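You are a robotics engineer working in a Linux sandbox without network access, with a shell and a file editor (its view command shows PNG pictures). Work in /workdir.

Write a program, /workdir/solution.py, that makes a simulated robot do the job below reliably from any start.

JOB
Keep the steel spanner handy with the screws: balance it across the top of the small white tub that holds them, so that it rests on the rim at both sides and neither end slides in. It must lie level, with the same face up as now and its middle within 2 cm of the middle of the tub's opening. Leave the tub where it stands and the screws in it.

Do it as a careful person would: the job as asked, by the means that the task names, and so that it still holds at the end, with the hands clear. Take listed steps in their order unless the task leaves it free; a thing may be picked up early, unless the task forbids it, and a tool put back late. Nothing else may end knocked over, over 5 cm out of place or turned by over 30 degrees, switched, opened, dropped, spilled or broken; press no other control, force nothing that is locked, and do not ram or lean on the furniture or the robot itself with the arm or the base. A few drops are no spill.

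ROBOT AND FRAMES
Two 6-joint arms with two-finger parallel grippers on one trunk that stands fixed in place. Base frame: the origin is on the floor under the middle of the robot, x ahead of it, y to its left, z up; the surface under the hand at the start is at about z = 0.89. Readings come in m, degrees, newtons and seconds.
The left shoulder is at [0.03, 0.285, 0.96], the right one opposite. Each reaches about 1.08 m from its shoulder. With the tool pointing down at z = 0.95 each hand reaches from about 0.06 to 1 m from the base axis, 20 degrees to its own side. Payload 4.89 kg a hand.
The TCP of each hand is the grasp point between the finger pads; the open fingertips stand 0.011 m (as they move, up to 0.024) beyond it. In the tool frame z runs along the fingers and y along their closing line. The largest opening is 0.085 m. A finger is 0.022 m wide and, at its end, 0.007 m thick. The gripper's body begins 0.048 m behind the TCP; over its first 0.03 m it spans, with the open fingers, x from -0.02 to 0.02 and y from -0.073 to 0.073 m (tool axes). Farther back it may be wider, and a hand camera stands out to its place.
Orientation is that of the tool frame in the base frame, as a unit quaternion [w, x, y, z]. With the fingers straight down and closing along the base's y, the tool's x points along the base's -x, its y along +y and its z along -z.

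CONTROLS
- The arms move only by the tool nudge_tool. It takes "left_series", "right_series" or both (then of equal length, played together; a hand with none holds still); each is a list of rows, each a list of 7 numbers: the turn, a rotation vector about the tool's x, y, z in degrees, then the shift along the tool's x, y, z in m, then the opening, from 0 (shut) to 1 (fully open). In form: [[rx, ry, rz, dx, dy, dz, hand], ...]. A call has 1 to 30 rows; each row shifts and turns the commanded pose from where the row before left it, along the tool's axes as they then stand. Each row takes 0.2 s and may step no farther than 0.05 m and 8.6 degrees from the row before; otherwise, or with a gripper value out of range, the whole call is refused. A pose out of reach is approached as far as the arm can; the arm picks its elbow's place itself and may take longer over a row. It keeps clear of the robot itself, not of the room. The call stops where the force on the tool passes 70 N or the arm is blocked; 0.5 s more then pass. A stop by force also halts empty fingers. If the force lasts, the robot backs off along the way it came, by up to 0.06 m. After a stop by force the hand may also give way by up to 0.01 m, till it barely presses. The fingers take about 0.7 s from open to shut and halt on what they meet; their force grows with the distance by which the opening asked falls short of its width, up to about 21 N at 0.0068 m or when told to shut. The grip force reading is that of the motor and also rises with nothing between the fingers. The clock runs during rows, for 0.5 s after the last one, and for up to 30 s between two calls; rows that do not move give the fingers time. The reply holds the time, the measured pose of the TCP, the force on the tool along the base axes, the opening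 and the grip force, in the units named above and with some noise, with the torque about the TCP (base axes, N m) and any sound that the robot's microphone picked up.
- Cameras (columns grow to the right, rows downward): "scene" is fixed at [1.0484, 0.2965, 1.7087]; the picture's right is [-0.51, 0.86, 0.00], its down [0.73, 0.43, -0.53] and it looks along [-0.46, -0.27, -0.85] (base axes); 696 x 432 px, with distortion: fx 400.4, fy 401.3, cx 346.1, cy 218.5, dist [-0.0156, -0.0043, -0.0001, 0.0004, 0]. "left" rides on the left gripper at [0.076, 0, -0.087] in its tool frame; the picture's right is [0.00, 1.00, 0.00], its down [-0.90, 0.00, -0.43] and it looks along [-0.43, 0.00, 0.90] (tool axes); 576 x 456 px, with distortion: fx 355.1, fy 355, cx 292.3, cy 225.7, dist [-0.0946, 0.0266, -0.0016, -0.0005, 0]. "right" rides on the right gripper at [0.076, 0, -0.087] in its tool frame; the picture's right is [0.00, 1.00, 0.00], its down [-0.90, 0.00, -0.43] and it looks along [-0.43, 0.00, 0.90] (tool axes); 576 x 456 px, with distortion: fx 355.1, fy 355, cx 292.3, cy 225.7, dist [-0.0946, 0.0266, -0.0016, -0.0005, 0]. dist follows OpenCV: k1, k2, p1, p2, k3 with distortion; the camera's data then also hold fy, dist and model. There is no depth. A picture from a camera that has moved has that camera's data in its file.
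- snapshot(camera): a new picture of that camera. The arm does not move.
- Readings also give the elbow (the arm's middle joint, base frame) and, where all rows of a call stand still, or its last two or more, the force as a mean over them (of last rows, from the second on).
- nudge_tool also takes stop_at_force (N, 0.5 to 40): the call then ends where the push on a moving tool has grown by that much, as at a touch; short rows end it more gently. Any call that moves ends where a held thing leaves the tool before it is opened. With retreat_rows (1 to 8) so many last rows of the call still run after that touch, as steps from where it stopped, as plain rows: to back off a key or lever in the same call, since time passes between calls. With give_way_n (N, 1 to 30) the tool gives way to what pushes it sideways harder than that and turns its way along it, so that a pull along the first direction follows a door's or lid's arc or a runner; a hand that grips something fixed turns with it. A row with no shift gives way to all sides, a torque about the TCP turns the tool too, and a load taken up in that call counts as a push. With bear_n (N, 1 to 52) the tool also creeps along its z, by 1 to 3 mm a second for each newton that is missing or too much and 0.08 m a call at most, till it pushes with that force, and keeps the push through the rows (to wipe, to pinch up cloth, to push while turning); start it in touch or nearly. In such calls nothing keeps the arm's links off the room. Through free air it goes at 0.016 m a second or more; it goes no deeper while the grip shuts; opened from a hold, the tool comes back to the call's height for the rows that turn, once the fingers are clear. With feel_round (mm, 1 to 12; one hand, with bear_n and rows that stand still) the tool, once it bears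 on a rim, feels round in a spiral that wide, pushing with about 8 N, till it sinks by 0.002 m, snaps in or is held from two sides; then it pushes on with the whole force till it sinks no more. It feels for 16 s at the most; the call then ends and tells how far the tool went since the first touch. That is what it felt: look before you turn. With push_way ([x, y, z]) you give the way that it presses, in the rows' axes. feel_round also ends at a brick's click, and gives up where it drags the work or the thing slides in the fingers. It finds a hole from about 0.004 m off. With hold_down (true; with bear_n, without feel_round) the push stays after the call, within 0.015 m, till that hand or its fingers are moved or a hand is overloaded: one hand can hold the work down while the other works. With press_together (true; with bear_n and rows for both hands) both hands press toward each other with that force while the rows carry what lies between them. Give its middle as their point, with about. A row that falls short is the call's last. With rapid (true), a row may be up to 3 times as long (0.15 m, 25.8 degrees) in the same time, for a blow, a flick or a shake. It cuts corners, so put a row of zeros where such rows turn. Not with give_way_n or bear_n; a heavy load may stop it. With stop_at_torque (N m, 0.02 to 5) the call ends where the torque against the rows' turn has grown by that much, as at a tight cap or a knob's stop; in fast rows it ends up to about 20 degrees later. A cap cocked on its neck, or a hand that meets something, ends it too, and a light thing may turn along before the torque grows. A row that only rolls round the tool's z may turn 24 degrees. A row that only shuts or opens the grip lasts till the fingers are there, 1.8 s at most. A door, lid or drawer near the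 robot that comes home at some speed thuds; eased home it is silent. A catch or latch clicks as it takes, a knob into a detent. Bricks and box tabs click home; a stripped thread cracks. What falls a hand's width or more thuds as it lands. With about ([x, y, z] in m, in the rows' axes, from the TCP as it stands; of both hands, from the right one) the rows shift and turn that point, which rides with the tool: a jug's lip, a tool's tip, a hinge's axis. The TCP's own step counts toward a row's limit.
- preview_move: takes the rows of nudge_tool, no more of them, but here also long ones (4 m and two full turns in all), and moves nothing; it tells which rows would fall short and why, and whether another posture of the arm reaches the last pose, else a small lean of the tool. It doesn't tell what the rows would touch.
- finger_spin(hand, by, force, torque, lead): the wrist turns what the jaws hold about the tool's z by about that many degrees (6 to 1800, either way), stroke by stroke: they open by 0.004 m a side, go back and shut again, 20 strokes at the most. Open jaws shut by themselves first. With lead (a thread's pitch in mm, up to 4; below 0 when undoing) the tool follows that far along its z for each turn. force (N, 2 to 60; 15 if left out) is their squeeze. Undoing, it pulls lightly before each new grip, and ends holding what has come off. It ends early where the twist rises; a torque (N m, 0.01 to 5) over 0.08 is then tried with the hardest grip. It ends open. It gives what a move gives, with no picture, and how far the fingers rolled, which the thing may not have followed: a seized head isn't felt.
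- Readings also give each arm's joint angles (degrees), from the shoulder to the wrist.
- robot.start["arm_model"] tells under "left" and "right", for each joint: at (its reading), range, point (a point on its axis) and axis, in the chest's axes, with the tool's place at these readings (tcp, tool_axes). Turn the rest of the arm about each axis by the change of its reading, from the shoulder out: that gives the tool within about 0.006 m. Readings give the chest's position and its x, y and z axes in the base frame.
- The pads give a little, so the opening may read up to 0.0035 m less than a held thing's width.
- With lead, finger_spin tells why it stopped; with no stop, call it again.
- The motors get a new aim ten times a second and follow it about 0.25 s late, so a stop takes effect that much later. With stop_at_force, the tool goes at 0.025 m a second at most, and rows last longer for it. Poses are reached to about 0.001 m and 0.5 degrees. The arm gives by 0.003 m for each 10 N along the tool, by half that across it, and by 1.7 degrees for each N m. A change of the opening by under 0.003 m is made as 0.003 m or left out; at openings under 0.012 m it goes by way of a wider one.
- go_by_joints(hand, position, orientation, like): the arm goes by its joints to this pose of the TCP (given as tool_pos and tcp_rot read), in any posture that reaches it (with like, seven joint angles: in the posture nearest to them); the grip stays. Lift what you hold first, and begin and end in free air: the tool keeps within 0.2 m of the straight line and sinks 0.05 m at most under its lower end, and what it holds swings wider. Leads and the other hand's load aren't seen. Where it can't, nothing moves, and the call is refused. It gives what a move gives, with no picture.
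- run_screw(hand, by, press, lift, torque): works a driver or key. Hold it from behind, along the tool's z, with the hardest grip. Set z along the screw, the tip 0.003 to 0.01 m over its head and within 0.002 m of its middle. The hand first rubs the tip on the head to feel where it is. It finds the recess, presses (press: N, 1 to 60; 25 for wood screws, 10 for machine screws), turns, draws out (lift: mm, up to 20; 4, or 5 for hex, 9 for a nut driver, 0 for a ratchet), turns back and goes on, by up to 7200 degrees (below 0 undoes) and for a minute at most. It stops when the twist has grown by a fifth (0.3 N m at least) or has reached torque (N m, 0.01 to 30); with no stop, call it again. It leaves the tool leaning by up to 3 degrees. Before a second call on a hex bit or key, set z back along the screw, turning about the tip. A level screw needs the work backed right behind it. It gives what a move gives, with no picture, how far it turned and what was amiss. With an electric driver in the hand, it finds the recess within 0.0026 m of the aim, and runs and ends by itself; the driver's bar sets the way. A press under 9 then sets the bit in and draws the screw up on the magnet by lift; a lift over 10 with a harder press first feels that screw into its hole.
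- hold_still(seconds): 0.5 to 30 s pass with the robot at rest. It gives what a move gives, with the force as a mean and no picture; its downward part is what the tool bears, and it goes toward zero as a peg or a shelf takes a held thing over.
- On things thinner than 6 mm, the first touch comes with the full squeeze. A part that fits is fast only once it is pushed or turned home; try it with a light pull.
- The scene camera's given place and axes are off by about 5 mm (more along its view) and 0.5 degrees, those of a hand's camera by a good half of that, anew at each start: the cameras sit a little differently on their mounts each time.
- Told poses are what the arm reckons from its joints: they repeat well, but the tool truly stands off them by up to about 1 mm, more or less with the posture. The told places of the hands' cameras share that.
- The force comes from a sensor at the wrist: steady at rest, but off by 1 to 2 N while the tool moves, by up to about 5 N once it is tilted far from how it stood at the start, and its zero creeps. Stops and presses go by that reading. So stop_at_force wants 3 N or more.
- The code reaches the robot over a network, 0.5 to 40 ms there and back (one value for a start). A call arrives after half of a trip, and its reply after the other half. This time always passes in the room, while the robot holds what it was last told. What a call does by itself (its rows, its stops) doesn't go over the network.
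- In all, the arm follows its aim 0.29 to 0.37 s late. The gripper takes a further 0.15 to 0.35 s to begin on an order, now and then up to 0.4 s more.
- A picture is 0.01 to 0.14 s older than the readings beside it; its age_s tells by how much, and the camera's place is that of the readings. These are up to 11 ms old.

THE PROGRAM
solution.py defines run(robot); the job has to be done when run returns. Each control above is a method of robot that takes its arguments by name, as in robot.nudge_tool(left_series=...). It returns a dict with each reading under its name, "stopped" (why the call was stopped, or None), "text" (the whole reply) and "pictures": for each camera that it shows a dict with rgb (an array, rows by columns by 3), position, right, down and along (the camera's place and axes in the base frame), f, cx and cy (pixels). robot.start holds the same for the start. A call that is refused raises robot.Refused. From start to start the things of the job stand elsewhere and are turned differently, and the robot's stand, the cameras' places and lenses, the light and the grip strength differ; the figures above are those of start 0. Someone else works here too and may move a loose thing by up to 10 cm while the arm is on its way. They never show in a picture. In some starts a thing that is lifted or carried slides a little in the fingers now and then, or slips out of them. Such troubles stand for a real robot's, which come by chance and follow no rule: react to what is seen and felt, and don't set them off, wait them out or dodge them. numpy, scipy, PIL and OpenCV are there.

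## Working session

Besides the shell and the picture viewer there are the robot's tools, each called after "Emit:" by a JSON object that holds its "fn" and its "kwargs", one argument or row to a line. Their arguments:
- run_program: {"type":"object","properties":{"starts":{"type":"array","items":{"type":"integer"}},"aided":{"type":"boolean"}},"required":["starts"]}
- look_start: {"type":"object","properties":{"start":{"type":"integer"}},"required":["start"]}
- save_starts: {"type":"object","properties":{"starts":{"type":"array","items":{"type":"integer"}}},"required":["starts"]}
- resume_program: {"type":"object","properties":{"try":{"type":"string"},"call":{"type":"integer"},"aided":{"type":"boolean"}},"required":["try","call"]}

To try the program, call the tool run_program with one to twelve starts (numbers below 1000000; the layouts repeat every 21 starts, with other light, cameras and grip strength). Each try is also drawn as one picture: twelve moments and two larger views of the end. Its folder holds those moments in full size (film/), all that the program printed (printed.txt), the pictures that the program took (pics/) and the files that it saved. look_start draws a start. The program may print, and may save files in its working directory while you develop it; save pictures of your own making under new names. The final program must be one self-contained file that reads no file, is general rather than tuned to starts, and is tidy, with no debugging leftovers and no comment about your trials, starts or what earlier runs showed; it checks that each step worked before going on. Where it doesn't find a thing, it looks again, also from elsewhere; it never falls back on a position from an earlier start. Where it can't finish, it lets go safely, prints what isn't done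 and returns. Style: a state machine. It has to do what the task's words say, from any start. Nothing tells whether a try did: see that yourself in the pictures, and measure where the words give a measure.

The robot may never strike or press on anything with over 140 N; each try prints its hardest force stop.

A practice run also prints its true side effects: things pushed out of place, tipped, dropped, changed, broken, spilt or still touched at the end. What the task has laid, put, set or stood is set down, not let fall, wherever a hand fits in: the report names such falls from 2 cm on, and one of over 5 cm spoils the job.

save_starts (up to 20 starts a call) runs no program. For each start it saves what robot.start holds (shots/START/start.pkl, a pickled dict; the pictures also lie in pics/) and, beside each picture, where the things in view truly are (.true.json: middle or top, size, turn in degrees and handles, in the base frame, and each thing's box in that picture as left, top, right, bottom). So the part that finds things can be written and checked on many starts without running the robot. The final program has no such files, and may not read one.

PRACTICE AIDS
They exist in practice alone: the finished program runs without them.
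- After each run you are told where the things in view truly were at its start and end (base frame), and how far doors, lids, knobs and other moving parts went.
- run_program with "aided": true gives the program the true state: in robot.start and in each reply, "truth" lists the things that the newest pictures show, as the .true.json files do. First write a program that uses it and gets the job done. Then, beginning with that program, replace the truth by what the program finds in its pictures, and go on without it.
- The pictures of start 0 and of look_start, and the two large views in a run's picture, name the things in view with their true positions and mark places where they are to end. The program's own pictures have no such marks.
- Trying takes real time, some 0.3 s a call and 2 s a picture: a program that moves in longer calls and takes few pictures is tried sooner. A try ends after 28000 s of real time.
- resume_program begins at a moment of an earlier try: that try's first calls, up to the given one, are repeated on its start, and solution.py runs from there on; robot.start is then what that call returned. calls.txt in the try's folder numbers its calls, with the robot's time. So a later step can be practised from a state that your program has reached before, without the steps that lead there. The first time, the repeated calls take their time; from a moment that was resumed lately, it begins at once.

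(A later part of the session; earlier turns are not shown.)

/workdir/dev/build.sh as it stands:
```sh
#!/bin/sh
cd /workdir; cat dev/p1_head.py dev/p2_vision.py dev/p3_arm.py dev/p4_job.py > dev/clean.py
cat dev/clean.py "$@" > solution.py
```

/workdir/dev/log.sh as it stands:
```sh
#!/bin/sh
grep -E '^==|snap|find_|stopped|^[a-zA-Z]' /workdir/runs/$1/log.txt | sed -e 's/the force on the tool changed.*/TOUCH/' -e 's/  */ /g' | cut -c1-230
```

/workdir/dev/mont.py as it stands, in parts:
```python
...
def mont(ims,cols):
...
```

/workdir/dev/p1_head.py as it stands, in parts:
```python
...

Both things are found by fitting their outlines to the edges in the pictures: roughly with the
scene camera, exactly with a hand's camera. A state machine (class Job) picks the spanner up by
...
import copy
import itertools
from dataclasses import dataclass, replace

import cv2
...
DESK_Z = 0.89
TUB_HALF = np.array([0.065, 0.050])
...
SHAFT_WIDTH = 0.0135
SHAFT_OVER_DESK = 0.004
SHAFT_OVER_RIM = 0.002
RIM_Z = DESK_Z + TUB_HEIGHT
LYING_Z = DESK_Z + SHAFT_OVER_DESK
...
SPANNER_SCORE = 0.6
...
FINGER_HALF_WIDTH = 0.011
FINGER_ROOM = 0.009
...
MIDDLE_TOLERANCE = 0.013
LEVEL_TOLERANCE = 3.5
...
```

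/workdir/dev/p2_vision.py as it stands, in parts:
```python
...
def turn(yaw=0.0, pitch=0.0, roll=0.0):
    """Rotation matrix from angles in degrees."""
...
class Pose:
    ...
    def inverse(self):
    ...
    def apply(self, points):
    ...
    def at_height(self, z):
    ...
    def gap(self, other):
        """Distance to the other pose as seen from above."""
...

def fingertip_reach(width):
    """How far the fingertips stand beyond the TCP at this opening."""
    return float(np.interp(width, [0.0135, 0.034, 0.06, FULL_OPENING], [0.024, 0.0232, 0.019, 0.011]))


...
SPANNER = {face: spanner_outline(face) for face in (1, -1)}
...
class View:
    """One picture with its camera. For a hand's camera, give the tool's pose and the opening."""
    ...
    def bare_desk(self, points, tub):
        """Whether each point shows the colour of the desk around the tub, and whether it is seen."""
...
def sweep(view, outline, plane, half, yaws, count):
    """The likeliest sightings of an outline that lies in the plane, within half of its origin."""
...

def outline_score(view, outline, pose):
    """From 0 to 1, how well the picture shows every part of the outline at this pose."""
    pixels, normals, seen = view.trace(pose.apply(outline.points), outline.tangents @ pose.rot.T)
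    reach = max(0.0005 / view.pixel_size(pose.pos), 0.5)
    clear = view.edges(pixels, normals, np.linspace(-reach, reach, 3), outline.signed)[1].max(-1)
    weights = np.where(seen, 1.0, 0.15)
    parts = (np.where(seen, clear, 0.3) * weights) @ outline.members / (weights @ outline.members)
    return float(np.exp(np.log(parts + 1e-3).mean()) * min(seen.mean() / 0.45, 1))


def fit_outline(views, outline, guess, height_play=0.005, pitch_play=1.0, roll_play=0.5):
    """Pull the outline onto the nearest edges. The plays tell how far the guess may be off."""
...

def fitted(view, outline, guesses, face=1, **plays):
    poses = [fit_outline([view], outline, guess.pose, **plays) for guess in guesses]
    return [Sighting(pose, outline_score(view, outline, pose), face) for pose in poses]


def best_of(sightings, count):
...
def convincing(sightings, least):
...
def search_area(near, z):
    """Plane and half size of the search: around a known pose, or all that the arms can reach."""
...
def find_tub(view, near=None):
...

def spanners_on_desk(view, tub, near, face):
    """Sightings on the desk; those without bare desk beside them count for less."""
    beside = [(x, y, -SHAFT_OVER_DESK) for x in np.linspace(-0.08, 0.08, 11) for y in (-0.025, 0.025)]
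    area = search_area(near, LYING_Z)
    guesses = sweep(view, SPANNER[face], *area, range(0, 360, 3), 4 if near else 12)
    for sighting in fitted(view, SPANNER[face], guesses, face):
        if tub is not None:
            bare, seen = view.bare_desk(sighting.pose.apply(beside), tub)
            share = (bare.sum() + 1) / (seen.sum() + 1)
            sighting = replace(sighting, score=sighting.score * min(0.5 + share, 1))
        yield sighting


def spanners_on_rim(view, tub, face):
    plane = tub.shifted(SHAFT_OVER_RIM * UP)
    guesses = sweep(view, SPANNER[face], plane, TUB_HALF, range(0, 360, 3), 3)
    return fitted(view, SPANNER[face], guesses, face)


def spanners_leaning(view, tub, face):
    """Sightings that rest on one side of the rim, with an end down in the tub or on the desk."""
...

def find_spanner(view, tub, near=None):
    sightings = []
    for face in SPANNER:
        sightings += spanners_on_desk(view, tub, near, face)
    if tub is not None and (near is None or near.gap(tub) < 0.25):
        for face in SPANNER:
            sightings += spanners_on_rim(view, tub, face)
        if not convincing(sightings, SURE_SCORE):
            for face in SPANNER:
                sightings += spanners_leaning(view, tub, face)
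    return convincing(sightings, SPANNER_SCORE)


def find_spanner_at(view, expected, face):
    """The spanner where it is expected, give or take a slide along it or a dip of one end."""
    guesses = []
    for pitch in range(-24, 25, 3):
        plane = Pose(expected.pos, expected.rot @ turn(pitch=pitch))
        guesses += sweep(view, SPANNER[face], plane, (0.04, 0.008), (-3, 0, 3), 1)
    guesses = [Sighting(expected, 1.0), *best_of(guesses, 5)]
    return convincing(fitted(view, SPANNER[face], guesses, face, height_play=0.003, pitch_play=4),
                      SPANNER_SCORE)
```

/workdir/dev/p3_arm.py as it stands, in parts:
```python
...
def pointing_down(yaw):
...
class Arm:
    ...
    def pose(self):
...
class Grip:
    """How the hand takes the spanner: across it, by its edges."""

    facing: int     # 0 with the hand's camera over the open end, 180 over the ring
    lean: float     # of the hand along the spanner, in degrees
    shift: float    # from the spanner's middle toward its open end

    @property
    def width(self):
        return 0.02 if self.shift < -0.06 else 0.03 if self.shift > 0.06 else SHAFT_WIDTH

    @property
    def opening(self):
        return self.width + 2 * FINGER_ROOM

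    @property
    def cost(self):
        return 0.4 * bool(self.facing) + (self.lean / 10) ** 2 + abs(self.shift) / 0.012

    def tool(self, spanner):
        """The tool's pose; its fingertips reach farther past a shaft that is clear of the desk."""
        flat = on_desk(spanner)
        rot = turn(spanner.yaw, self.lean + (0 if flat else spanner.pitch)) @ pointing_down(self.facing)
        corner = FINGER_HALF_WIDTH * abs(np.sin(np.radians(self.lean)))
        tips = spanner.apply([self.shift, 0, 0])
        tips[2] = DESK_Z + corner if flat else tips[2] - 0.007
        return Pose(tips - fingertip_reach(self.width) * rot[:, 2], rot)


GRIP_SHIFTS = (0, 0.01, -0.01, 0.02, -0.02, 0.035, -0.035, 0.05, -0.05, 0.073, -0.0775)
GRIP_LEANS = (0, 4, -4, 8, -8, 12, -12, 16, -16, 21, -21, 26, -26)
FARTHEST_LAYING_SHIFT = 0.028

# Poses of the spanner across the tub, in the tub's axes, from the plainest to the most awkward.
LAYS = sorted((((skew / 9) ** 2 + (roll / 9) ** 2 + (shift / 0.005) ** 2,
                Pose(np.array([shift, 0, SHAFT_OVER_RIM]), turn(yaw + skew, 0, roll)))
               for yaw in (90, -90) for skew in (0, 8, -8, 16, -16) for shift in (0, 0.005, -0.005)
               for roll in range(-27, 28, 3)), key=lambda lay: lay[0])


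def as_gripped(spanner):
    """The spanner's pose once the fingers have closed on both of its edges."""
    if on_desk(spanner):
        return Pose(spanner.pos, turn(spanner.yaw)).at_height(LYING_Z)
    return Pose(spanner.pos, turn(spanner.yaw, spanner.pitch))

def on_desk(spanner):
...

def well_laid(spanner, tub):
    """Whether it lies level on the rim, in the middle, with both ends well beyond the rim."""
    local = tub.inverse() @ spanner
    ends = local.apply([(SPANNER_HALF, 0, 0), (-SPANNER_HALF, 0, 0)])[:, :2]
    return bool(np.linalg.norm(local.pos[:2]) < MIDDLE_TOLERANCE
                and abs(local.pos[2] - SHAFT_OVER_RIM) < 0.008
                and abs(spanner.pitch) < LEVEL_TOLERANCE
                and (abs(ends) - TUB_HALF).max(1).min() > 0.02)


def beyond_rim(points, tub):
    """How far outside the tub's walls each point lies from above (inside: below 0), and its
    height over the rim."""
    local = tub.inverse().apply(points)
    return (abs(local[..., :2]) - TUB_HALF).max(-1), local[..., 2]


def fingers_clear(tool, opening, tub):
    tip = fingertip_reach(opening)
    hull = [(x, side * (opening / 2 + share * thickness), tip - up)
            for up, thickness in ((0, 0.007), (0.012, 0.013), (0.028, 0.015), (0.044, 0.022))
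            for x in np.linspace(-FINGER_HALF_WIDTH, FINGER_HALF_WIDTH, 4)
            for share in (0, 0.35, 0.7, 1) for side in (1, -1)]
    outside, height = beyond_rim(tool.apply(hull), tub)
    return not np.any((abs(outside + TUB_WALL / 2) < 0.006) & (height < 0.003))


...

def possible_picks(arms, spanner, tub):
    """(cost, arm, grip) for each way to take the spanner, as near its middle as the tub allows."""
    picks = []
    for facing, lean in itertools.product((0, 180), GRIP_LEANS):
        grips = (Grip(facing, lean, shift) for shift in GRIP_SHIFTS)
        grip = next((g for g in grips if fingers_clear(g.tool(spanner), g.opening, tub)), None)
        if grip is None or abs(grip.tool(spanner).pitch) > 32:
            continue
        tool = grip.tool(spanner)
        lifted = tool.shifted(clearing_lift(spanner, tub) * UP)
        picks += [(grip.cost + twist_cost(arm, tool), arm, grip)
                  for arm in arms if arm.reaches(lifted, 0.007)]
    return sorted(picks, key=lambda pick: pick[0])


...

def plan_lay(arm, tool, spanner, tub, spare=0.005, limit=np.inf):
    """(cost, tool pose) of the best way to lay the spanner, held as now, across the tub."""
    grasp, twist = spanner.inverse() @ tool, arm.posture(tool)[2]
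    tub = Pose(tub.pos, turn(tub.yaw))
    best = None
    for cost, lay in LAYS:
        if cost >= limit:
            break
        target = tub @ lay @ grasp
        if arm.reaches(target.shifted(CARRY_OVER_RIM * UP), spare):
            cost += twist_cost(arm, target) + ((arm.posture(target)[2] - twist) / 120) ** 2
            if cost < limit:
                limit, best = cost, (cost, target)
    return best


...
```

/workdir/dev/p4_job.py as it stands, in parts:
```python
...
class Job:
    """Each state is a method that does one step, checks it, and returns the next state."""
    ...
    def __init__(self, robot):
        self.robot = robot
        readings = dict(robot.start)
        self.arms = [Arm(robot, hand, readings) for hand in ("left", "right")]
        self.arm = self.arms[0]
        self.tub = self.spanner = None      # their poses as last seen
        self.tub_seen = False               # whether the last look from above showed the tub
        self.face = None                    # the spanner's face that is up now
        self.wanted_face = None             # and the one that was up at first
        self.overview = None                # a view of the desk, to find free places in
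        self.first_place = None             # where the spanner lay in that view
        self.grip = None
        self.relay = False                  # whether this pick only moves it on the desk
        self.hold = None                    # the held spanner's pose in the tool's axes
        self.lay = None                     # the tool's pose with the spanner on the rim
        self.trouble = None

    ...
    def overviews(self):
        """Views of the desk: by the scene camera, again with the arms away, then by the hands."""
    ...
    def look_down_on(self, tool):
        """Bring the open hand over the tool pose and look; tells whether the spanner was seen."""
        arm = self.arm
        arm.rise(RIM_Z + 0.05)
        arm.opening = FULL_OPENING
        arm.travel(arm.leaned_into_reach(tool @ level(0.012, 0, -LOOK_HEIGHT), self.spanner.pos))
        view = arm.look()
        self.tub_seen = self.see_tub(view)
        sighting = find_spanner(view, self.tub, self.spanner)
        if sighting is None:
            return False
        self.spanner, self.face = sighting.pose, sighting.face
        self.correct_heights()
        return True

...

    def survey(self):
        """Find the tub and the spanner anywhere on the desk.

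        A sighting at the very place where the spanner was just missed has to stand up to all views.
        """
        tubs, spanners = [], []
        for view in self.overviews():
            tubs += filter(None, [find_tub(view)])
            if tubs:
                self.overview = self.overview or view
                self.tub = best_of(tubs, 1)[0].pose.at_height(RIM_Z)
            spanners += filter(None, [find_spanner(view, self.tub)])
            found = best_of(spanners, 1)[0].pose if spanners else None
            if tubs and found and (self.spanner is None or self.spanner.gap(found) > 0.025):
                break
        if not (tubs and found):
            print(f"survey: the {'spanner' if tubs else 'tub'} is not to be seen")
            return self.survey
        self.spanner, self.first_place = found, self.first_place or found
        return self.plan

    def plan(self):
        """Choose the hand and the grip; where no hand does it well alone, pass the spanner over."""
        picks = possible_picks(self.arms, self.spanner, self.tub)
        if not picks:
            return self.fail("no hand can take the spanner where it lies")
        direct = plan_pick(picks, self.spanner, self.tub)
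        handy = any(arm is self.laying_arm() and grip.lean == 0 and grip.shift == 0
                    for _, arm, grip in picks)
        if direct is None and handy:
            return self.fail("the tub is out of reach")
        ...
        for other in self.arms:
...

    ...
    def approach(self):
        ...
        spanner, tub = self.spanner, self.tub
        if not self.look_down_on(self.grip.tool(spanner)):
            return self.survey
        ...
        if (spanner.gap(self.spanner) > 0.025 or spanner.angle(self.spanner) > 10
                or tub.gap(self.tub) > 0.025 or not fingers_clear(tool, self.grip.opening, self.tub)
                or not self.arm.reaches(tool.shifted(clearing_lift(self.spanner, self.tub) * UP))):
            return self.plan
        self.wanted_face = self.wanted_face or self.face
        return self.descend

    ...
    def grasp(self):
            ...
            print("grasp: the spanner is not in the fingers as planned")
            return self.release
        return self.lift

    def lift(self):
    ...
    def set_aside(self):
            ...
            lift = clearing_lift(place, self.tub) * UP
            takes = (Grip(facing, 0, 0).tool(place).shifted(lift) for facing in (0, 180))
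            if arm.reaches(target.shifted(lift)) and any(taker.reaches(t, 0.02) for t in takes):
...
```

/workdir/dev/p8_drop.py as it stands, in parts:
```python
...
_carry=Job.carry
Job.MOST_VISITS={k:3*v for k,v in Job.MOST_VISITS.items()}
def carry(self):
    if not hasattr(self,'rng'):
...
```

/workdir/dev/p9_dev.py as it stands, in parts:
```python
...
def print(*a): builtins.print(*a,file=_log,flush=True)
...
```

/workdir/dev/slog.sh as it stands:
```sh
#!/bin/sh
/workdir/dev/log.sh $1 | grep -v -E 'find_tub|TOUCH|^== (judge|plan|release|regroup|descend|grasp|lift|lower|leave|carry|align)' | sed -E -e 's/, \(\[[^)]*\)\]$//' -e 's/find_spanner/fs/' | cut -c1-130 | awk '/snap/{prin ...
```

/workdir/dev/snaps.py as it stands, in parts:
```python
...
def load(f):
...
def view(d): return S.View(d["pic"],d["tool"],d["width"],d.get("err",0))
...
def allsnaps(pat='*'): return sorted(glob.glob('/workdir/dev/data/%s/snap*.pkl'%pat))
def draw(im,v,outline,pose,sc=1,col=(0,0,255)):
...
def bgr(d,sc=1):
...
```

```bash
cd /workdir; dev/slog.sh 008_start59 | tail -n +45 | grep -v '^==' | head -24 | cut -c1-120;  grep -E "^[a-z]" runs/008_start59/log.txt | sort | uniq -c; grep -E -A3 "^    #(7[89]|80) " runs/008_start58/log.txt | cut -c1-150 | head; cd dev; cat > t6.py <<'EOF'
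from snaps import *
ims=[]
for f in sys.argv[1:]:
    d=load('/workdir/dev/data/'+f+'.pkl');v=view(d)
    im=bgr(d,1)
    if d['spanner'] is not None:
        t=S.fit_outline([v],S.SPANNER[1],d['spanner'],height_play=.003,pitch_play=4)
        print(f,t.pos,S.outline_score(v,S.SPANNER[1],t),d['width'])
        draw(im,v,S.SPANNER[1],t,1)
    ims.append(im)
cv2.imwrite('/workdir/dev/r.png',mont(ims,3))
EOF
python t6.py 008_start54/snap097 008_start54/snap102 008_start58/snap072 008_start58/snap077 008_start59/snap087 008_start59/snap092
```

```text
 #120 snap right [([0.784, -0.091, 0.937], 69.0, 0) fs [0.7870 -0.0906 0.9361] y68.5 p-0.8 r0.0 s=0.82 face 1
 #123 snap right [([0.784, -0.091, 0.937], 69.0, 0) fs [0.7871 -0.0904 0.9361] y68.5 p-0.2 r0.0 s=0.61 face 1
 #128 snap right [([0.784, -0.091, 0.937], 69.0, 0) fs_at None
 #132 snap right [([0.784, -0.091, 0.937], 69.0, 0) fs [0.7869 -0.0908 0.9363] y68.4 p-0.8 r0.0 s=0.83 face 1
 #135 snap right [([0.784, -0.091, 0.937], 69.0, 0) fs [0.7874 -0.0888 0.9191] y68.7 p24.7 r-1.5 s=0.60 face -1
 #139 snap left [([0.784, -0.091, 0.937], 69.0, 0) fs [0.7838 -0.0958 0.9314] y68.0 p-0.6 r-0.1 s=0.82 face 1
 #143 snap right [([0.784, -0.091, 0.937], 69.0, 0) fs None
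 #144 snap scene [([0.784, -0.091, 0.937], 69.0, 0) fs None
 #146 snap scene [([0.784, -0.091, 0.937], 69.0, 0) fs [0.9020 0.2073 0.8939] y175.5 p-0.0 r-0.0 s=0.68 face 1
 #149 snap left [([0.784, -0.091, 0.937], 69.0, 0) fs None
 #150 snap scene [([0.784, -0.091, 0.937], 69.0, 0) fs [0.8146 0.2125 0.8939] y-2.6 p-0.0 r0.0 s=0.66 face -1
 #153 snap left [([0.784, -0.091, 0.937], 69.0, 0) fs None
 #154 snap scene [([0.784, -0.091, 0.937], 69.0, 0) fs [0.8148 0.2125 0.8940] y-2.4 p-0.0 r0.0 s=0.68 face -1
 #157 snap scene [([0.784, -0.091, 0.937], 69.0, 0) fs [0.8273 0.2116 0.8940] y176.2 p-0.0 r-0.0 s=0.69 face 1
 #160 snap left [([0.784, -0.091, 0.937], 69.0, 0) fs None
 #163 snap left [([0.784, -0.091, 0.937], 69.0, 0) fs [0.7944 -0.0915 0.9181] y77.0 p-15.2 r-3.4 s=0.63 face 1
 #166 snap left [([0.784, -0.091, 0.937], 69.0, 0) fs [0.7885 -0.0888 0.9315] y60.4 p11.3 r-4.7 s=0.67 face 1
 #170 snap right [([0.784, -0.091, 0.937], 69.0, 0) fs [0.7853 -0.0902 0.9367] y69.4 p-0.0 r0.0 s=0.65 face 1
 #173 snap right [([0.784, -0.091, 0.937], 69.0, 0) fs [0.7844 -0.0894 0.9370] y68.3 p0.0 r0.0 s=0.67 face 1
 #176 snap right [([0.784, -0.091, 0.937], 69.0, 0) fs [0.7839 -0.0894 0.9371] y67.9 p-0.0 r-0.0 s=0.65 face 1
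 #180 snap left [([0.784, -0.091, 0.937], 69.0, 0) fs None
 #181 snap scene [([0.784, -0.091, 0.937], 69.0, 0) fs [0.9026 0.2070 0.8939] y175.8 p-0.0 r-0.0 s=0.63 face 1
 #184 snap left [([0.784, -0.091, 0.937], 69.0, 0) fs None
 #185 snap scene [([0.784, -0.091, 0.937], 69.0, 0) fs [0.8282 0.2115 0.8940] y176.1 p-0.0 r-0.0 s=0.67 face 1
      1 approach: the hand fell short
    #78 r 2 t 97.4 [0.7984, -0.0696, 0.9638] F [0.0, 0.1, 0.5] w 0.0315 0.0 elb 47.7 j7 39.5 
    #79 r 13 t 100.7 [0.7983, -0.0698, 0.9519] F [0.0, -0.4, 0.6] w 0.0315 0.1 elb 49.0 j7 39.5 
    #80 r 3 t 102.3 [0.7984, -0.0698, 0.952] F [0.4, -0.2, 0.7] w 0.0196 40.8 elb 49.0 j7 39.3 
grasp: the spanner is not in the fingers as planned
== release right  relay hold [-0.0505 0.0008 0.0186] y-0.2 p0.2 r-0.3 
    #81 r 3 t 103.9 [0.7984, -0.0698, 0.952] F [0.1, -0.3, 0.5] w 0.0312 0.0 elb 49.0 j7 39.3 
008_start54/snap097 [0.85102018 0.04938347 0.9358318 ] 0.7725973297807942 0.0851
008_start54/snap102 [0.85117946 0.05084793 0.93528369] 0.5768671719044172 0.0319
008_start58/snap072 [ 0.8432573  -0.08873784  0.93697225] 0.7759862439279874 0.0847
008_start58/snap077 [ 0.84509459 -0.0891639   0.93318647] 0.835046761256115 0.0315
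008_start59/snap087 [ 0.78820181 -0.08717654  0.93735344] 0.5218084688115271 0.0853
008_start59/snap092 [ 0.78722325 -0.0898494   0.93358739] 0.5430419097382368 0.0312
```

View /workdir/dev/r.png

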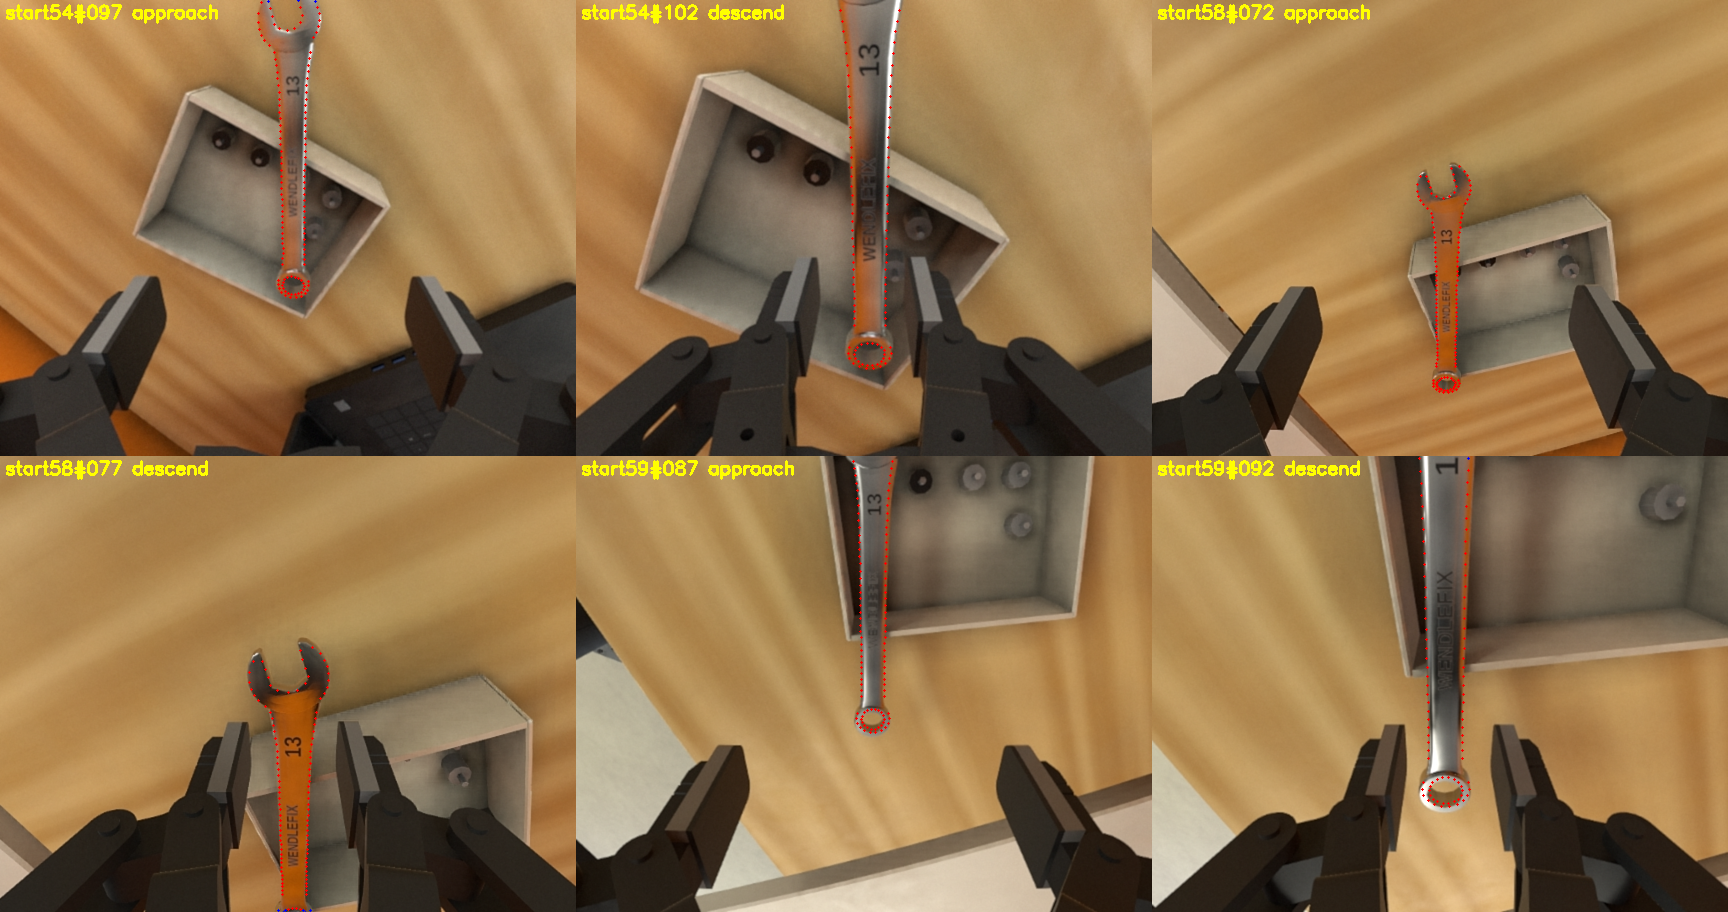

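```bash
cd /workdir; cat > dev/ed.py <<'EOF'
class Ed:
    def __init__(s,p): s.p='/workdir/dev/'+p;s.s=open(s.p).read()
    def __enter__(s): return s
    def __exit__(s,t,*a):
        if t is None: open(s.p,'w').write(s.s)
    def sub(s,a,b,new):
        i=s.s.index(a);j=s.s.index(b,i) if b else len(s.s);s.s=s.s[:i]+new+s.s[j:]
    def rep(s,a,b):
        assert a in s.s,a
        s.s=s.s.replace(a,b)
EOF
cd dev; python - <<'EOF'
from ed import Ed
with Ed('p1_head.py') as e:
    e.rep('import itertools\n','import itertools\nfrom collections import Counter\n')
with Ed('p2_vision.py') as e:
    e.rep('''def outline_score(view, outline, pose):
    """From 0 to 1, how well the picture shows every part of the outline at this pose."""''','''def outline_score(view, outline, pose, hidden=0.3):
    """From 0 to 1, how well the picture shows every part of the outline at this pose.

    hidden is what a part counts for that the picture cannot show.
    """''')
    e.rep('np.where(seen, clear, 0.3) * weights','np.where(seen, clear, hidden) * weights')
    e.rep('''def fitted(view, outline, guesses, face=1, **plays):''','''def fitted(view, outline, guesses, face=1, hidden=0.3, **plays):''')
    e.rep('outline_score(view, outline, pose), face)','outline_score(view, outline, pose, hidden), face)')
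    e.sub('    return convincing(fitted(view, SPANNER[face], guesses, face, height_play=0.003',None,'''    sightings = fitted(view, SPANNER[face], guesses, face, hidden=0.6, height_play=0.003, pitch_play=4)
    return convincing(sightings, SPANNER_SCORE)
''')
    e.sub('def spanners_on_desk','def spanners_on_rim','''def spanners_on_desk(view, tub, near, face):
    """Sightings on the desk; those without bare desk on both sides count for less."""
    beside = [(x, y, -SHAFT_OVER_DESK) for x in np.linspace(-0.08, 0.045, 11) for y in (-0.019, 0.019)]
    guesses = sweep(view, SPANNER[face], *search_area(near, LYING_Z), range(0, 360, 3), 4 if near else 12)
    for sighting in fitted(view, SPANNER[face], guesses, face):
        if tub is not None:
            points = sighting.pose.apply(beside)
            bare, seen = view.bare_desk(points, tub)
            seen &= beyond_rim(points, tub)[0] > 0.03
            share = ((bare & seen).sum() + 1) / (seen.sum() + 1)
            sighting = replace(sighting, score=sighting.score * min(0.25 + share, 1))
        yield sighting


''')
    e.rep('''def fingertip_reach''','''def beyond_rim(points, tub):
    """How far outside the tub's walls each point lies (inside: below 0), and its height over them."""
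    local = tub.inverse().apply(points)
    return (abs(local[..., :2]) - TUB_HALF).max(-1), local[..., 2]


def fingertip_reach''')
    e.rep('''def find_spanner(view, tub, near=None):
    sightings = []''','''def find_spanner(view, tub, near=None, not_at=()):
    sightings = []''')
    e.rep('''                sightings += spanners_leaning(view, tub, face)
    return convincing(sightings, SPANNER_SCORE)''','''                sightings += spanners_leaning(view, tub, face)
    return convincing([sighting for sighting in sightings
                       if all(sighting.pose.gap(place) > 0.03 for place in not_at)], SPANNER_SCORE)''')
with Ed('p3_arm.py') as e:
    e.sub('def beyond_rim','def fingers_clear','')
    e.sub('    shift: float ','GRIP_LEANS =','''    shift: float    # from the spanner's middle toward its open end
    shallow: bool   # whether the fingertips stay above the rim that the spanner lies on

    @property
    def width(self):
        return float(np.interp(self.shift, [-0.0775, -0.05, 0.02, 0.035, 0.045, 0.073],
                               [0.02, SHAFT_WIDTH, SHAFT_WIDTH, 0.0155, 0.018, 0.03]))

    @property
    def opening(self):
        return self.width + 2 * FINGER_ROOM

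    @property
    def cost(self):
        return 0.4 * bool(self.facing) + (self.lean / 10) ** 2 + abs(self.shift) / 0.012 + self.shallow

    def tool(self, spanner):
        """The tool's pose; its fingertips reach farther past a shaft that has nothing under it."""
        spanner = as_gripped(spanner)
        rot = turn(spanner.yaw, self.lean + spanner.pitch) @ pointing_down(self.facing)
        corner = FINGER_HALF_WIDTH * abs(np.sin(np.radians(self.lean)))
        tips = spanner.apply([self.shift, 0, 0])
        if on_desk(spanner):
            tips[2] = DESK_Z + corner
        elif self.shallow:
            tips[2] = RIM_Z + corner + 0.0003
        else:
            tips[2] -= 0.007
        return Pose(tips - fingertip_reach(self.width) * rot[:, 2], rot)

    def fits(self, spanner, tub):
        """Whether the fingers have room beside the tub's walls, or over them."""
        if self.shallow:
            return on_rim(spanner) and abs(self.lean) <= 4
        tool = self.tool(spanner)
        return abs(tool.pitch) <= 32 and fingers_clear(tool, self.opening, tub)


# (shift, shallow) of the grips, from the best to the last resort.
GRIP_PLACES = [(0, False), (0.01, False), (-0.01, False), (0, True),
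               *((shift, False) for shift in (0.02, -0.02, 0.035, -0.035, 0.045, -0.05, 0.073, -0.0775))]
''')
    e.rep('''def well_laid(''','''def on_rim(spanner):
    return abs(spanner.pos[2] - RIM_Z - SHAFT_OVER_RIM) < 0.008 and abs(spanner.pitch) < LEVEL_TOLERANCE


def well_laid(''')
    e.rep('''    return bool(np.linalg.norm(local.pos[:2]) < MIDDLE_TOLERANCE
                and abs(local.pos[2] - SHAFT_OVER_RIM) < 0.008
                and abs(spanner.pitch) < LEVEL_TOLERANCE
''','''    return bool(on_rim(spanner) and spanner.gap(tub) < MIDDLE_TOLERANCE
''')
    e.sub('def possible_picks','        tool = grip.tool(spanner)\n        lifted','''def possible_picks(arms, spanner, tub, misses):
    """(cost, arm, grip) for each way to take the spanner, as near its middle as the tub allows.

    misses counts the failed grips by (facing, shift); those that failed twice are left out.
    """
    picks = []
    for facing, lean in itertools.product((0, 180), GRIP_LEANS):
        grips = (Grip(facing, lean, *place) for place in GRIP_PLACES if misses[facing, place[0]] < 2)
        grip = next((grip for grip in grips if grip.fits(spanner, tub)), None)
        if grip is None:
            continue
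''')
with Ed('p4_job.py') as e:
    e.rep('''        self.grip = None
''','''        self.looked_in_vain = []            # places without the spanner, since it was last seen
        self.grip = None
        self.misses = Counter()             # failed grips since the spanner was last lifted
''')
    e.rep('''        if sighting is None:
            return False
        self.spanner, self.face''','''        if sighting is None:
            self.looked_in_vain.append(self.spanner)
            return False
        self.looked_in_vain = []
        self.spanner, self.face''')
    e.sub('    def survey','    def plan','''    def survey(self):
        """Find the tub and the spanner anywhere on the desk; once misled, weigh all the views."""
        tubs, spanners = [], []
        for view in self.overviews():
            tubs += filter(None, [find_tub(view)])
            if tubs:
                self.overview = self.overview or view
                self.tub = best_of(tubs, 1)[0].pose.at_height(RIM_Z)
            spanners += filter(None, [find_spanner(view, self.tub, not_at=self.looked_in_vain[1:])])
            if tubs and spanners and len(self.looked_in_vain) < 2:
                break
        if not (tubs and spanners):
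            print(f"survey: the {'spanner' if tubs else 'tub'} is not to be seen")
            self.looked_in_vain = []
            return self.survey
        self.spanner = best_of(spanners, 1)[0].pose
        self.first_place = self.first_place or self.spanner
        return self.plan

''')
    e.rep('possible_picks(self.arms, self.spanner, self.tub)','possible_picks(self.arms, self.spanner, self.tub, self.misses)')
    e.rep('self.look_down_on(self.grip.tool(spanner))','self.look_down_on(replace(self.grip, shift=0).tool(spanner))')
    e.rep('not fingers_clear(tool, self.grip.opening, self.tub)','not self.grip.fits(self.spanner, self.tub)')
    e.rep('''        arm = self.arm
        ready =''','''        arm = self.arm
        self.misses[self.grip.facing, self.grip.shift] += 1
        ready =''')
    e.rep('''            return self.release
        return self.lift''','''            return self.release
        self.misses.clear()
        return self.lift''')
    e.rep('Grip(facing, 0, 0)','Grip(facing, 0, 0, False)')
EOF
./build.sh dev/p8_drop.py dev/p9_dev.py; cat t_plan.py; cat > t7.py <<'EOF'
from snaps import *
import geo,time
# scene spanner: true and best false scores
def cands(v,tub):
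    c=[]
    for f in(1,-1): c+=list(S.spanners_on_desk(v,tub,None,f))+S.spanners_on_rim(v,tub,f)
    return c
def rep(name,v,t):
    tub=S.find_tub(v)
    if tub is None: print(name,'no tub');return
    tub=tub.pose.at_height(S.RIM_Z);c=cands(v,tub);tp=np.array(t['centre'])
    ok=lambda s:np.linalg.norm(s.pose.pos-tp)<.025 and abs((s.pose.yaw-t['yaw']+180)%360-180)<6
    T=S.best_of([s for s in c if ok(s)],1);F=S.best_of([s for s in c if np.linalg.norm(s.pose.pos-tp)>.04],1)
    print(name,'true %.2f'%(T[0].score if T else 0),'false %.2f'%F[0].score,np.round(F[0].pose.pos,3),flush=True)
if sys.argv[1]=='a':
  for i in range(40):
    s,t=geo.load(i);rep(i,S.View(s['pictures']['scene']),t['spanner'])
else:
  n=0
  for f in allsnaps():
    d=load(f)
    if d['cam']=='scene' and d['state']=='survey' and 'spanner' in d['truth'] and not('start59' in f and f[-7:-4]>'160'): rep(d['name'],view(d),d['truth']['spanner'])
EOF
(python t7.py a > o1.txt & python t7.py b > o2.txt; wait); paste o1.txt o2.txt
```

```text
import sys,time;sys.path.insert(0,'/workdir/dev')
from clean import *
from geo import load
class R: pass
for i in range(int(sys.argv[1]),int(sys.argv[2])):
    s,t=load(i);r=R();r.start=s;j=Job(r);v=View(s['pictures']['scene']);t0=time.time()
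    tub=find_tub(v);sp=find_spanner(v,tub.pose);t1=time.time()
    picks=possible_picks(j.arms,sp.pose,tub.pose);d=plan_pick(picks,sp.pose,tub.pose)
    o=''
    if d:
        tool=d[2].tool(sp.pose);l=plan_lay(d[1],tool,sp.pose,tub.pose)[1]
        o=f'{d[0]:.1f} {d[1].hand} {d[2]} tw {d[1].posture(tool)[2]:.0f}->{d[1].posture(l)[2]:.0f} roll {np.degrees(np.arcsin(l.rot[2,1])):.0f}'
    print(i,np.round((sp.pose.pos-t['spanner']['centre'])*1000),sp.face,f'{sp.score:.2f} {tub.score:.2f}',o,f'{t1-t0:.1f}s {time.time()-t1:.1f}s')
a=j.arms[0];print(a.posture(a.pose),s['left_joint angles'],a.stretch,a.wrist_link,a.wrist_aside,a.hand_length, a.posture(Pose(np.array([.806,.056,.963]),pointing_down(87))))
0 true 0.85 false 0.55 [ 1.031 -0.294  0.894]	start12#001 true 0.76 false 0.52 [0.846 0.023 0.937]
1 true 0.76 false 0.31 [0.847 0.196 0.937]	start14#001 true 0.69 false 0.52 [0.816 0.206 0.894]
2 true 0.75 false 0.41 [0.777 0.095 0.937]	start19#001 true 0.73 false 0.62 [0.931 0.228 0.937]
3 true 0.72 false 0.47 [ 1.012 -0.289  0.894]	start27#001 true 0.75 false 0.57 [ 0.821 -0.246  0.894]
4 true 0.74 false 0.59 [0.848 0.253 0.937]	start30#001 true 0.81 false 0.64 [0.821 0.193 0.937]
5 true 0.74 false 0.51 [0.865 0.304 0.894]	start4#001 true 0.74 false 0.59 [0.849 0.253 0.937]
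6 true 0.80 false 0.38 [ 0.693 -0.14   0.894]	start7#001 true 0.82 false 0.52 [ 0.703 -0.283  0.894]
7 true 0.82 false 0.52 [ 0.701 -0.284  0.893]	start8#001 true 0.83 false 0.50 [0.766 0.3   0.894]
8 true 0.82 false 0.50 [0.765 0.301 0.894]	start42#001 true 0.75 false 0.56 [ 1.092 -0.287  0.894]
9 true 0.84 false 0.59 [0.863 0.201 0.937]	start43#001 true 0.70 false 0.50 [0.925 0.205 0.937]
10 true 0.86 false 0.45 [0.842 0.109 0.937]	start43#015 true 0.62 false 0.48 [0.953 0.163 0.937]
11 true 0.84 false 0.29 [0.868 0.19  0.937]	start44#001 true 0.82 false 0.42 [0.744 0.079 0.893]
12 true 0.76 false 0.53 [ 0.84  -0.013  0.894]	start45#001 true 0.84 false 0.30 [0.901 0.168 0.937]
13 true 0.84 false 0.47 [0.712 0.114 0.937]	start46#001 true 0.81 false 0.36 [0.849 0.248 0.936]
14 true 0.68 false 0.50 [0.893 0.199 0.894]	start47#001 true 0.74 false 0.50 [ 0.941 -0.224  0.894]
15 true 0.86 false 0.47 [0.763 0.207 0.894]	start48#001 true 0.86 false 0.40 [ 0.687 -0.146  0.894]
16 true 0.88 false 0.47 [ 0.981 -0.295  0.894]	start49#001 true 0.88 false 0.53 [0.824 0.146 0.937]
17 true 0.79 false 0.36 [ 0.776 -0.188  0.894]	start50#001 true 0.82 false 0.53 [0.771 0.319 0.894]
18 true 0.83 false 0.45 [ 0.655 -0.16   0.894]	start51#001 true 0.85 false 0.42 [0.772 0.183 0.894]
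19 true 0.73 false 0.62 [0.948 0.228 0.937]	start52#001 true 0.83 false 0.45 [ 0.801 -0.006  0.894]
20 true 0.84 false 0.40 [0.849 0.027 0.937]	start53#001 true 0.77 false 0.54 [ 1.066 -0.29   0.894]
21 true 0.80 false 0.47 [ 0.606 -0.206  0.894]	start54#001 true 0.79 false 0.55 [0.834 0.256 0.894]
22 true 0.89 false 0.53 [0.903 0.224 0.937]	start55#001 true 0.78 false 0.51 [0.713 0.114 0.937]
23 true 0.90 false 0.44 [0.923 0.257 0.894]	start56#001 true 0.73 false 0.45 [0.819 0.207 0.893]
24 true 0.81 false 0.38 [0.91  0.148 0.894]	start56#015 true 0.68 false 0.47 [0.819 0.207 0.894]
25 true 0.81 false 0.54 [ 0.944 -0.247  0.894]	start57#001 true 0.80 false 0.40 [ 0.599 -0.284  0.893]
26 true 0.82 false 0.47 [ 0.583 -0.16   0.894]	start58#001 true 0.84 false 0.51 [0.783 0.257 0.894]
27 true 0.75 false 0.57 [ 0.821 -0.246  0.894]	start59#001 true 0.76 false 0.53 [0.827 0.212 0.894]
28 true 0.82 false 0.49 [0.825 0.14  0.937]	start59#015 no tub
29 true 0.83 false 0.39 [0.604 0.157 0.937]	start59#017 true 0.72 false 0.53 [0.816 0.212 0.894]
30 true 0.81 false 0.65 [0.821 0.193 0.937]	start59#144 true 0.51 false 0.53 [ 0.789 -0.047  0.894]
31 true 0.79 false 0.46 [0.89  0.247 0.894]	start59#146 true 0.62 false 0.52 [0.902 0.207 0.894]
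32 true 0.84 false 0.45 [0.866 0.254 0.894]	start59#150 true 0.62 false 0.53 [ 0.789 -0.051  0.893]
33 true 0.76 false 0.49 [ 0.842 -0.014  0.894]	start59#154 true 0.62 false 0.52 [0.815 0.213 0.894]
34 true 0.82 false 0.47 [0.695 0.095 0.894]	start59#157 true 0.62 false 0.53 [0.827 0.212 0.894]
35 true 0.73 false 0.44 [ 0.818 -0.05   0.894]	
36 true 0.79 false 0.55 [0.757 0.203 0.894]	
37 true 0.74 false 0.54 [0.767 0.253 0.894]	
38 true 0.83 false 0.37 [ 0.774 -0.19   0.894]	
39 true 0.85 false 0.52 [0.777 0.332 0.894]	
```

```bash
cd /workdir/dev; python - <<'EOF'
from ed import Ed
with Ed('p4_job.py') as e:
    e.rep('''        self.wanted_face = self.wanted_face or self.face
''','')
    e.rep('''        self.misses.clear()
''','''        self.misses.clear()
        self.wanted_face = self.wanted_face or self.face
''')
with Ed('p8_drop.py') as e:
    e.rep('Job.MOST_VISITS={k:3*v for k,v in Job.MOST_VISITS.items()}\n','')
EOF
./build.sh dev/p8_drop.py dev/p9_dev.py
```

```text
(no output)
```

Emit:
{"fn": "run_program", "kwargs": {
  "starts": [54,56,58,59,60,61,62,63],
  "aided": true
}}

```text
start 54: the program ran to its end; ended at 319 s after 188 calls; force stops 0; side effects: none; picture: runs/009_start54/film.png
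truly, at the start (base frame, m): spanner middle [0.869, -0.151, 0.894], turned 90.0 degrees; screw tub middle [0.889, 0.068, 0.912], turned -65.0 degrees; thumbscrew middle [0.849, 0.093, 0.902], turned -67.0 degrees; thumbscrew middle [0.872, 0.107, 0.902], turned -62.0 degrees
truly, at the end (base frame, m): spanner middle [0.893, 0.066, 0.937], turned -153.0 degrees; screw tub middle [0.892, 0.066, 0.912], turned -64.0 degrees
truly, parts that move: first pine bench laptop power button slides from 0 (shut) to 2 (open) mm: -0 at the start, -0 to -0 on the way, -0 at the end; first pine bench laptop lid turns from 0 (shut) to 130 (open) degrees: 108 at the start, 108 to 108 on the way, 108 at the end
surve grasp set_a grasp DROP grasp DROP grasp regro grasp regro grasp DROP grasp lower grasp lower leave

start 56: the program ran to its end; ended at 169 s after 109 calls; force stops 0; side effects: none; picture: runs/009_start56/film.png
truly, at the start (base frame, m): spanner middle [0.635, -0.028, 0.894], turned 90.0 degrees; screw tub middle [0.814, 0.008, 0.912], turned -21.0 degrees; laptop middle [0.87, 0.4, 0.899], turned -93.0 degrees; thumbscrew middle [0.775, 0.024, 0.902], turned -18.0 degrees; thumbscrew middle [0.768, -0.002, 0.902], turned -23.0 degrees; first pine bench laptop power button middle [0.956, 0.22, 0.909], slid to -0.0 (shut 0.0, open 0.002); thumbscrew middle [0.791, -0.012, 0.902], turned -23.0 degrees; thumbscrew middle [0.818, -0.023, 0.902], turned -21.0 degrees; thumbscrew middle [0.844, -0.03, 0.902], turned -20.0 degrees; first pine bench laptop lid middle [1.038, 0.391, 1.032], turned to 108.0 degrees (shut 0.0, open 130.0); laptop memory module middle [0.67, 0.65, 0.892], turned 20.0 degrees
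truly, at the end (base frame, m): spanner middle [0.812, 0.01, 0.937], turned 70.0 degrees; screw tub middle [0.813, 0.011, 0.912], turned -21.0 degrees; laptop memory module middle [0.67, 0.65, 0.892], turned 20.0 degrees
truly, parts that move: first pine bench laptop power button slides from 0 (shut) to 2 (open) mm: -0 at the start, -0 to -0 on the way, -0 at the end; first pine bench laptop lid turns from 0 (shut) to 130 (open) degrees: 108 at the start, 108 to 108 on the way, 108 at the end
surve grasp DROP grasp DROP grasp DROP grasp lower leave

start 58: the program ran to its end; ended at 124 s after 95 calls; force stops 0; side effects: none; picture: runs/009_start58/film.png
truly, at the start (base frame, m): spanner middle [0.754, -0.158, 0.894], turned 90.0 degrees; screw tub middle [0.878, -0.047, 0.912], turned -96.0 degrees; first pine bench laptop power button middle [0.906, 0.27, 0.909], slid to -0.0 (shut 0.0, open 0.002); laptop middle [0.82, 0.45, 0.899], turned -93.0 degrees; thumbscrew middle [0.857, -0.005, 0.902], turned -98.0 degrees; thumbscrew middle [0.853, -0.03, 0.902], turned -99.0 degrees; thumbscrew middle [0.883, -0.005, 0.902], turned -93.0 degrees
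truly, at the end (base frame, m): spanner middle [0.877, -0.049, 0.937], turned 174.0 degrees; screw tub middle [0.878, -0.047, 0.912], turned -96.0 degrees; laptop memory module middle [0.62, 0.7, 0.892], turned 20.0 degrees
truly, parts that move: first pine bench laptop power button slides from 0 (shut) to 2 (open) mm: -0 at the start, -0 to -0 on the way, -0 at the end
surve grasp DROP grasp DROP grasp DROP grasp lower leave

start 59: the program ran to its end; ended at 158 s after 107 calls; force stops 0; side effects: none; picture: runs/009_start59/film.png
truly, at the start (base frame, m): spanner middle [0.784, -0.26, 0.894], turned 90.0 degrees; screw tub middle [0.838, -0.079, 0.912], turned 166.0 degrees; thumbscrew middle [0.804, -0.044, 0.902], turned 166.0 degrees
truly, at the end (base frame, m): spanner middle [0.839, -0.08, 0.937], turned 76.0 degrees; screw tub middle [0.839, -0.079, 0.912], turned 166.0 degrees; laptop memory module middle [0.67, 0.65, 0.892], turned 20.0 degrees
truly, parts that move: first pine bench laptop power button slides from 0 (shut) to 2 (open) mm: -0 at the start, -0 to -0 on the way, -0 at the end
surve grasp DROP grasp DROP grasp DROP grasp lower leave

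start 60: the program ran to its end; ended at 244 s after 148 calls; force stops 0; side effects: none; picture: runs/009_start60/film.png
truly, at the start (base frame, m): spanner middle [0.656, -0.09, 0.894], turned 90.0 degrees; screw tub middle [0.698, 0.099, 0.912], turned 164.0 degrees; thumbscrew middle [0.665, 0.135, 0.902], turned 164.0 degrees; thumbscrew middle [0.691, 0.129, 0.902], turned 164.0 degrees; thumbscrew middle [0.719, 0.121, 0.902], turned 162.0 degrees; thumbscrew middle [0.743, 0.113, 0.902], turned 162.0 degrees; thumbscrew middle [0.738, 0.087, 0.902], turned 167.0 degrees
truly, at the end (base frame, m): spanner middle [0.695, 0.099, 0.937], turned 75.0 degrees; screw tub middle [0.696, 0.098, 0.912], turned 164.0 degrees
truly, parts that move: first pine bench laptop power button slides from 0 (shut) to 2 (open) mm: -0 at the start, -0 to -0 on the way, -0 at the end
surve grasp DROP grasp grasp DROP grasp set_a grasp DROP grasp lower leave

start 61: the program ran to its end; ended at 220 s after 133 calls; force stops 0; side effects: none; picture: runs/009_start61/film.png
truly, at the start (base frame, m): spanner middle [0.835, -0.136, 0.894], turned 90.0 degrees; screw tub middle [0.928, 0.152, 0.912], turned 117.0 degrees; thumbscrew middle [0.932, 0.201, 0.902], turned 117.0 degrees; thumbscrew middle [0.946, 0.178, 0.902], turned 116.0 degrees
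truly, at the end (base frame, m): spanner middle [0.928, 0.151, 0.937], turned -152.0 degrees; screw tub middle [0.928, 0.152, 0.912], turned 117.0 degrees
truly, parts that move: first pine bench laptop power button slides from 0 (shut) to 2 (open) mm: -0 at the start, -0 to -0 on the way, -0 at the end; first pine bench laptop lid turns from 0 (shut) to 130 (open) degrees: 108 at the start, 108 to 108 on the way, 108 at the end
surve grasp set_a grasp DROP grasp DROP grasp DROP grasp lower leave

start 62: the program ran to its end; ended at 207 s after 144 calls; force stops 0; side effects: none; picture: runs/009_start62/film.png
truly, at the start (base frame, m): spanner middle [0.773, -0.121, 0.894], turned 90.0 degrees; screw tub middle [0.836, 0.09, 0.912], turned 134.0 degrees; thumbscrew middle [0.845, 0.12, 0.902], turned 134.0 degrees
truly, at the end (base frame, m): spanner middle [0.836, 0.09, 0.937], turned 45.0 degrees; screw tub middle [0.836, 0.089, 0.912], turned 134.0 degrees
truly, parts that move: first pine bench laptop power button slides from 0 (shut) to 2 (open) mm: -0 at the start, -0 to -0 on the way, -0 at the end; first pine bench laptop lid turns from 0 (shut) to 130 (open) degrees: 108 at the start, 108 to 108 on the way, 108 at the end
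surve grasp DROP grasp regro grasp set_a grasp regro grasp set_a grasp lower leave

start 63: the program ran to its end; ended at 546 s after 168 calls; force stops 0; side effects: spanner tipped; picture: runs/009_start63/film.png
truly, at the start (base frame, m): spanner middle [0.622, -0.147, 0.894], turned 90.0 degrees; screw tub middle [0.888, 0.108, 0.912], turned 49.0 degrees; laptop middle [0.87, 0.45, 0.899], turned -93.0 degrees; thumbscrew middle [0.86, 0.077, 0.902], turned 52.0 degrees; first pine bench laptop power button middle [0.956, 0.27, 0.909], slid to -0.0 (shut 0.0, open 0.002); thumbscrew middle [0.881, 0.061, 0.902], turned 47.0 degrees; thumbscrew middle [0.899, 0.079, 0.902], turned 47.0 degrees; thumbscrew middle [0.918, 0.101, 0.902], turned 49.0 degrees; thumbscrew middle [0.934, 0.123, 0.902], turned 49.0 degrees
truly, at the end (base frame, m): spanner middle [0.879, 0.069, 0.93], turned 96.0 degrees; screw tub middle [0.888, 0.108, 0.912], turned 49.0 degrees
truly, parts that move: first pine bench laptop power button slides from 0 (shut) to 2 (open) mm: -0 at the start, -0 to -0 on the way, -0 at the end; first pine bench laptop lid turns from 0 (shut) to 130 (open) degrees: 108 at the start, 108 to 108 on the way, 108 at the end
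surve grasp DROP grasp surve surve surve surve surve give_ the step 'survey' kept failing
```

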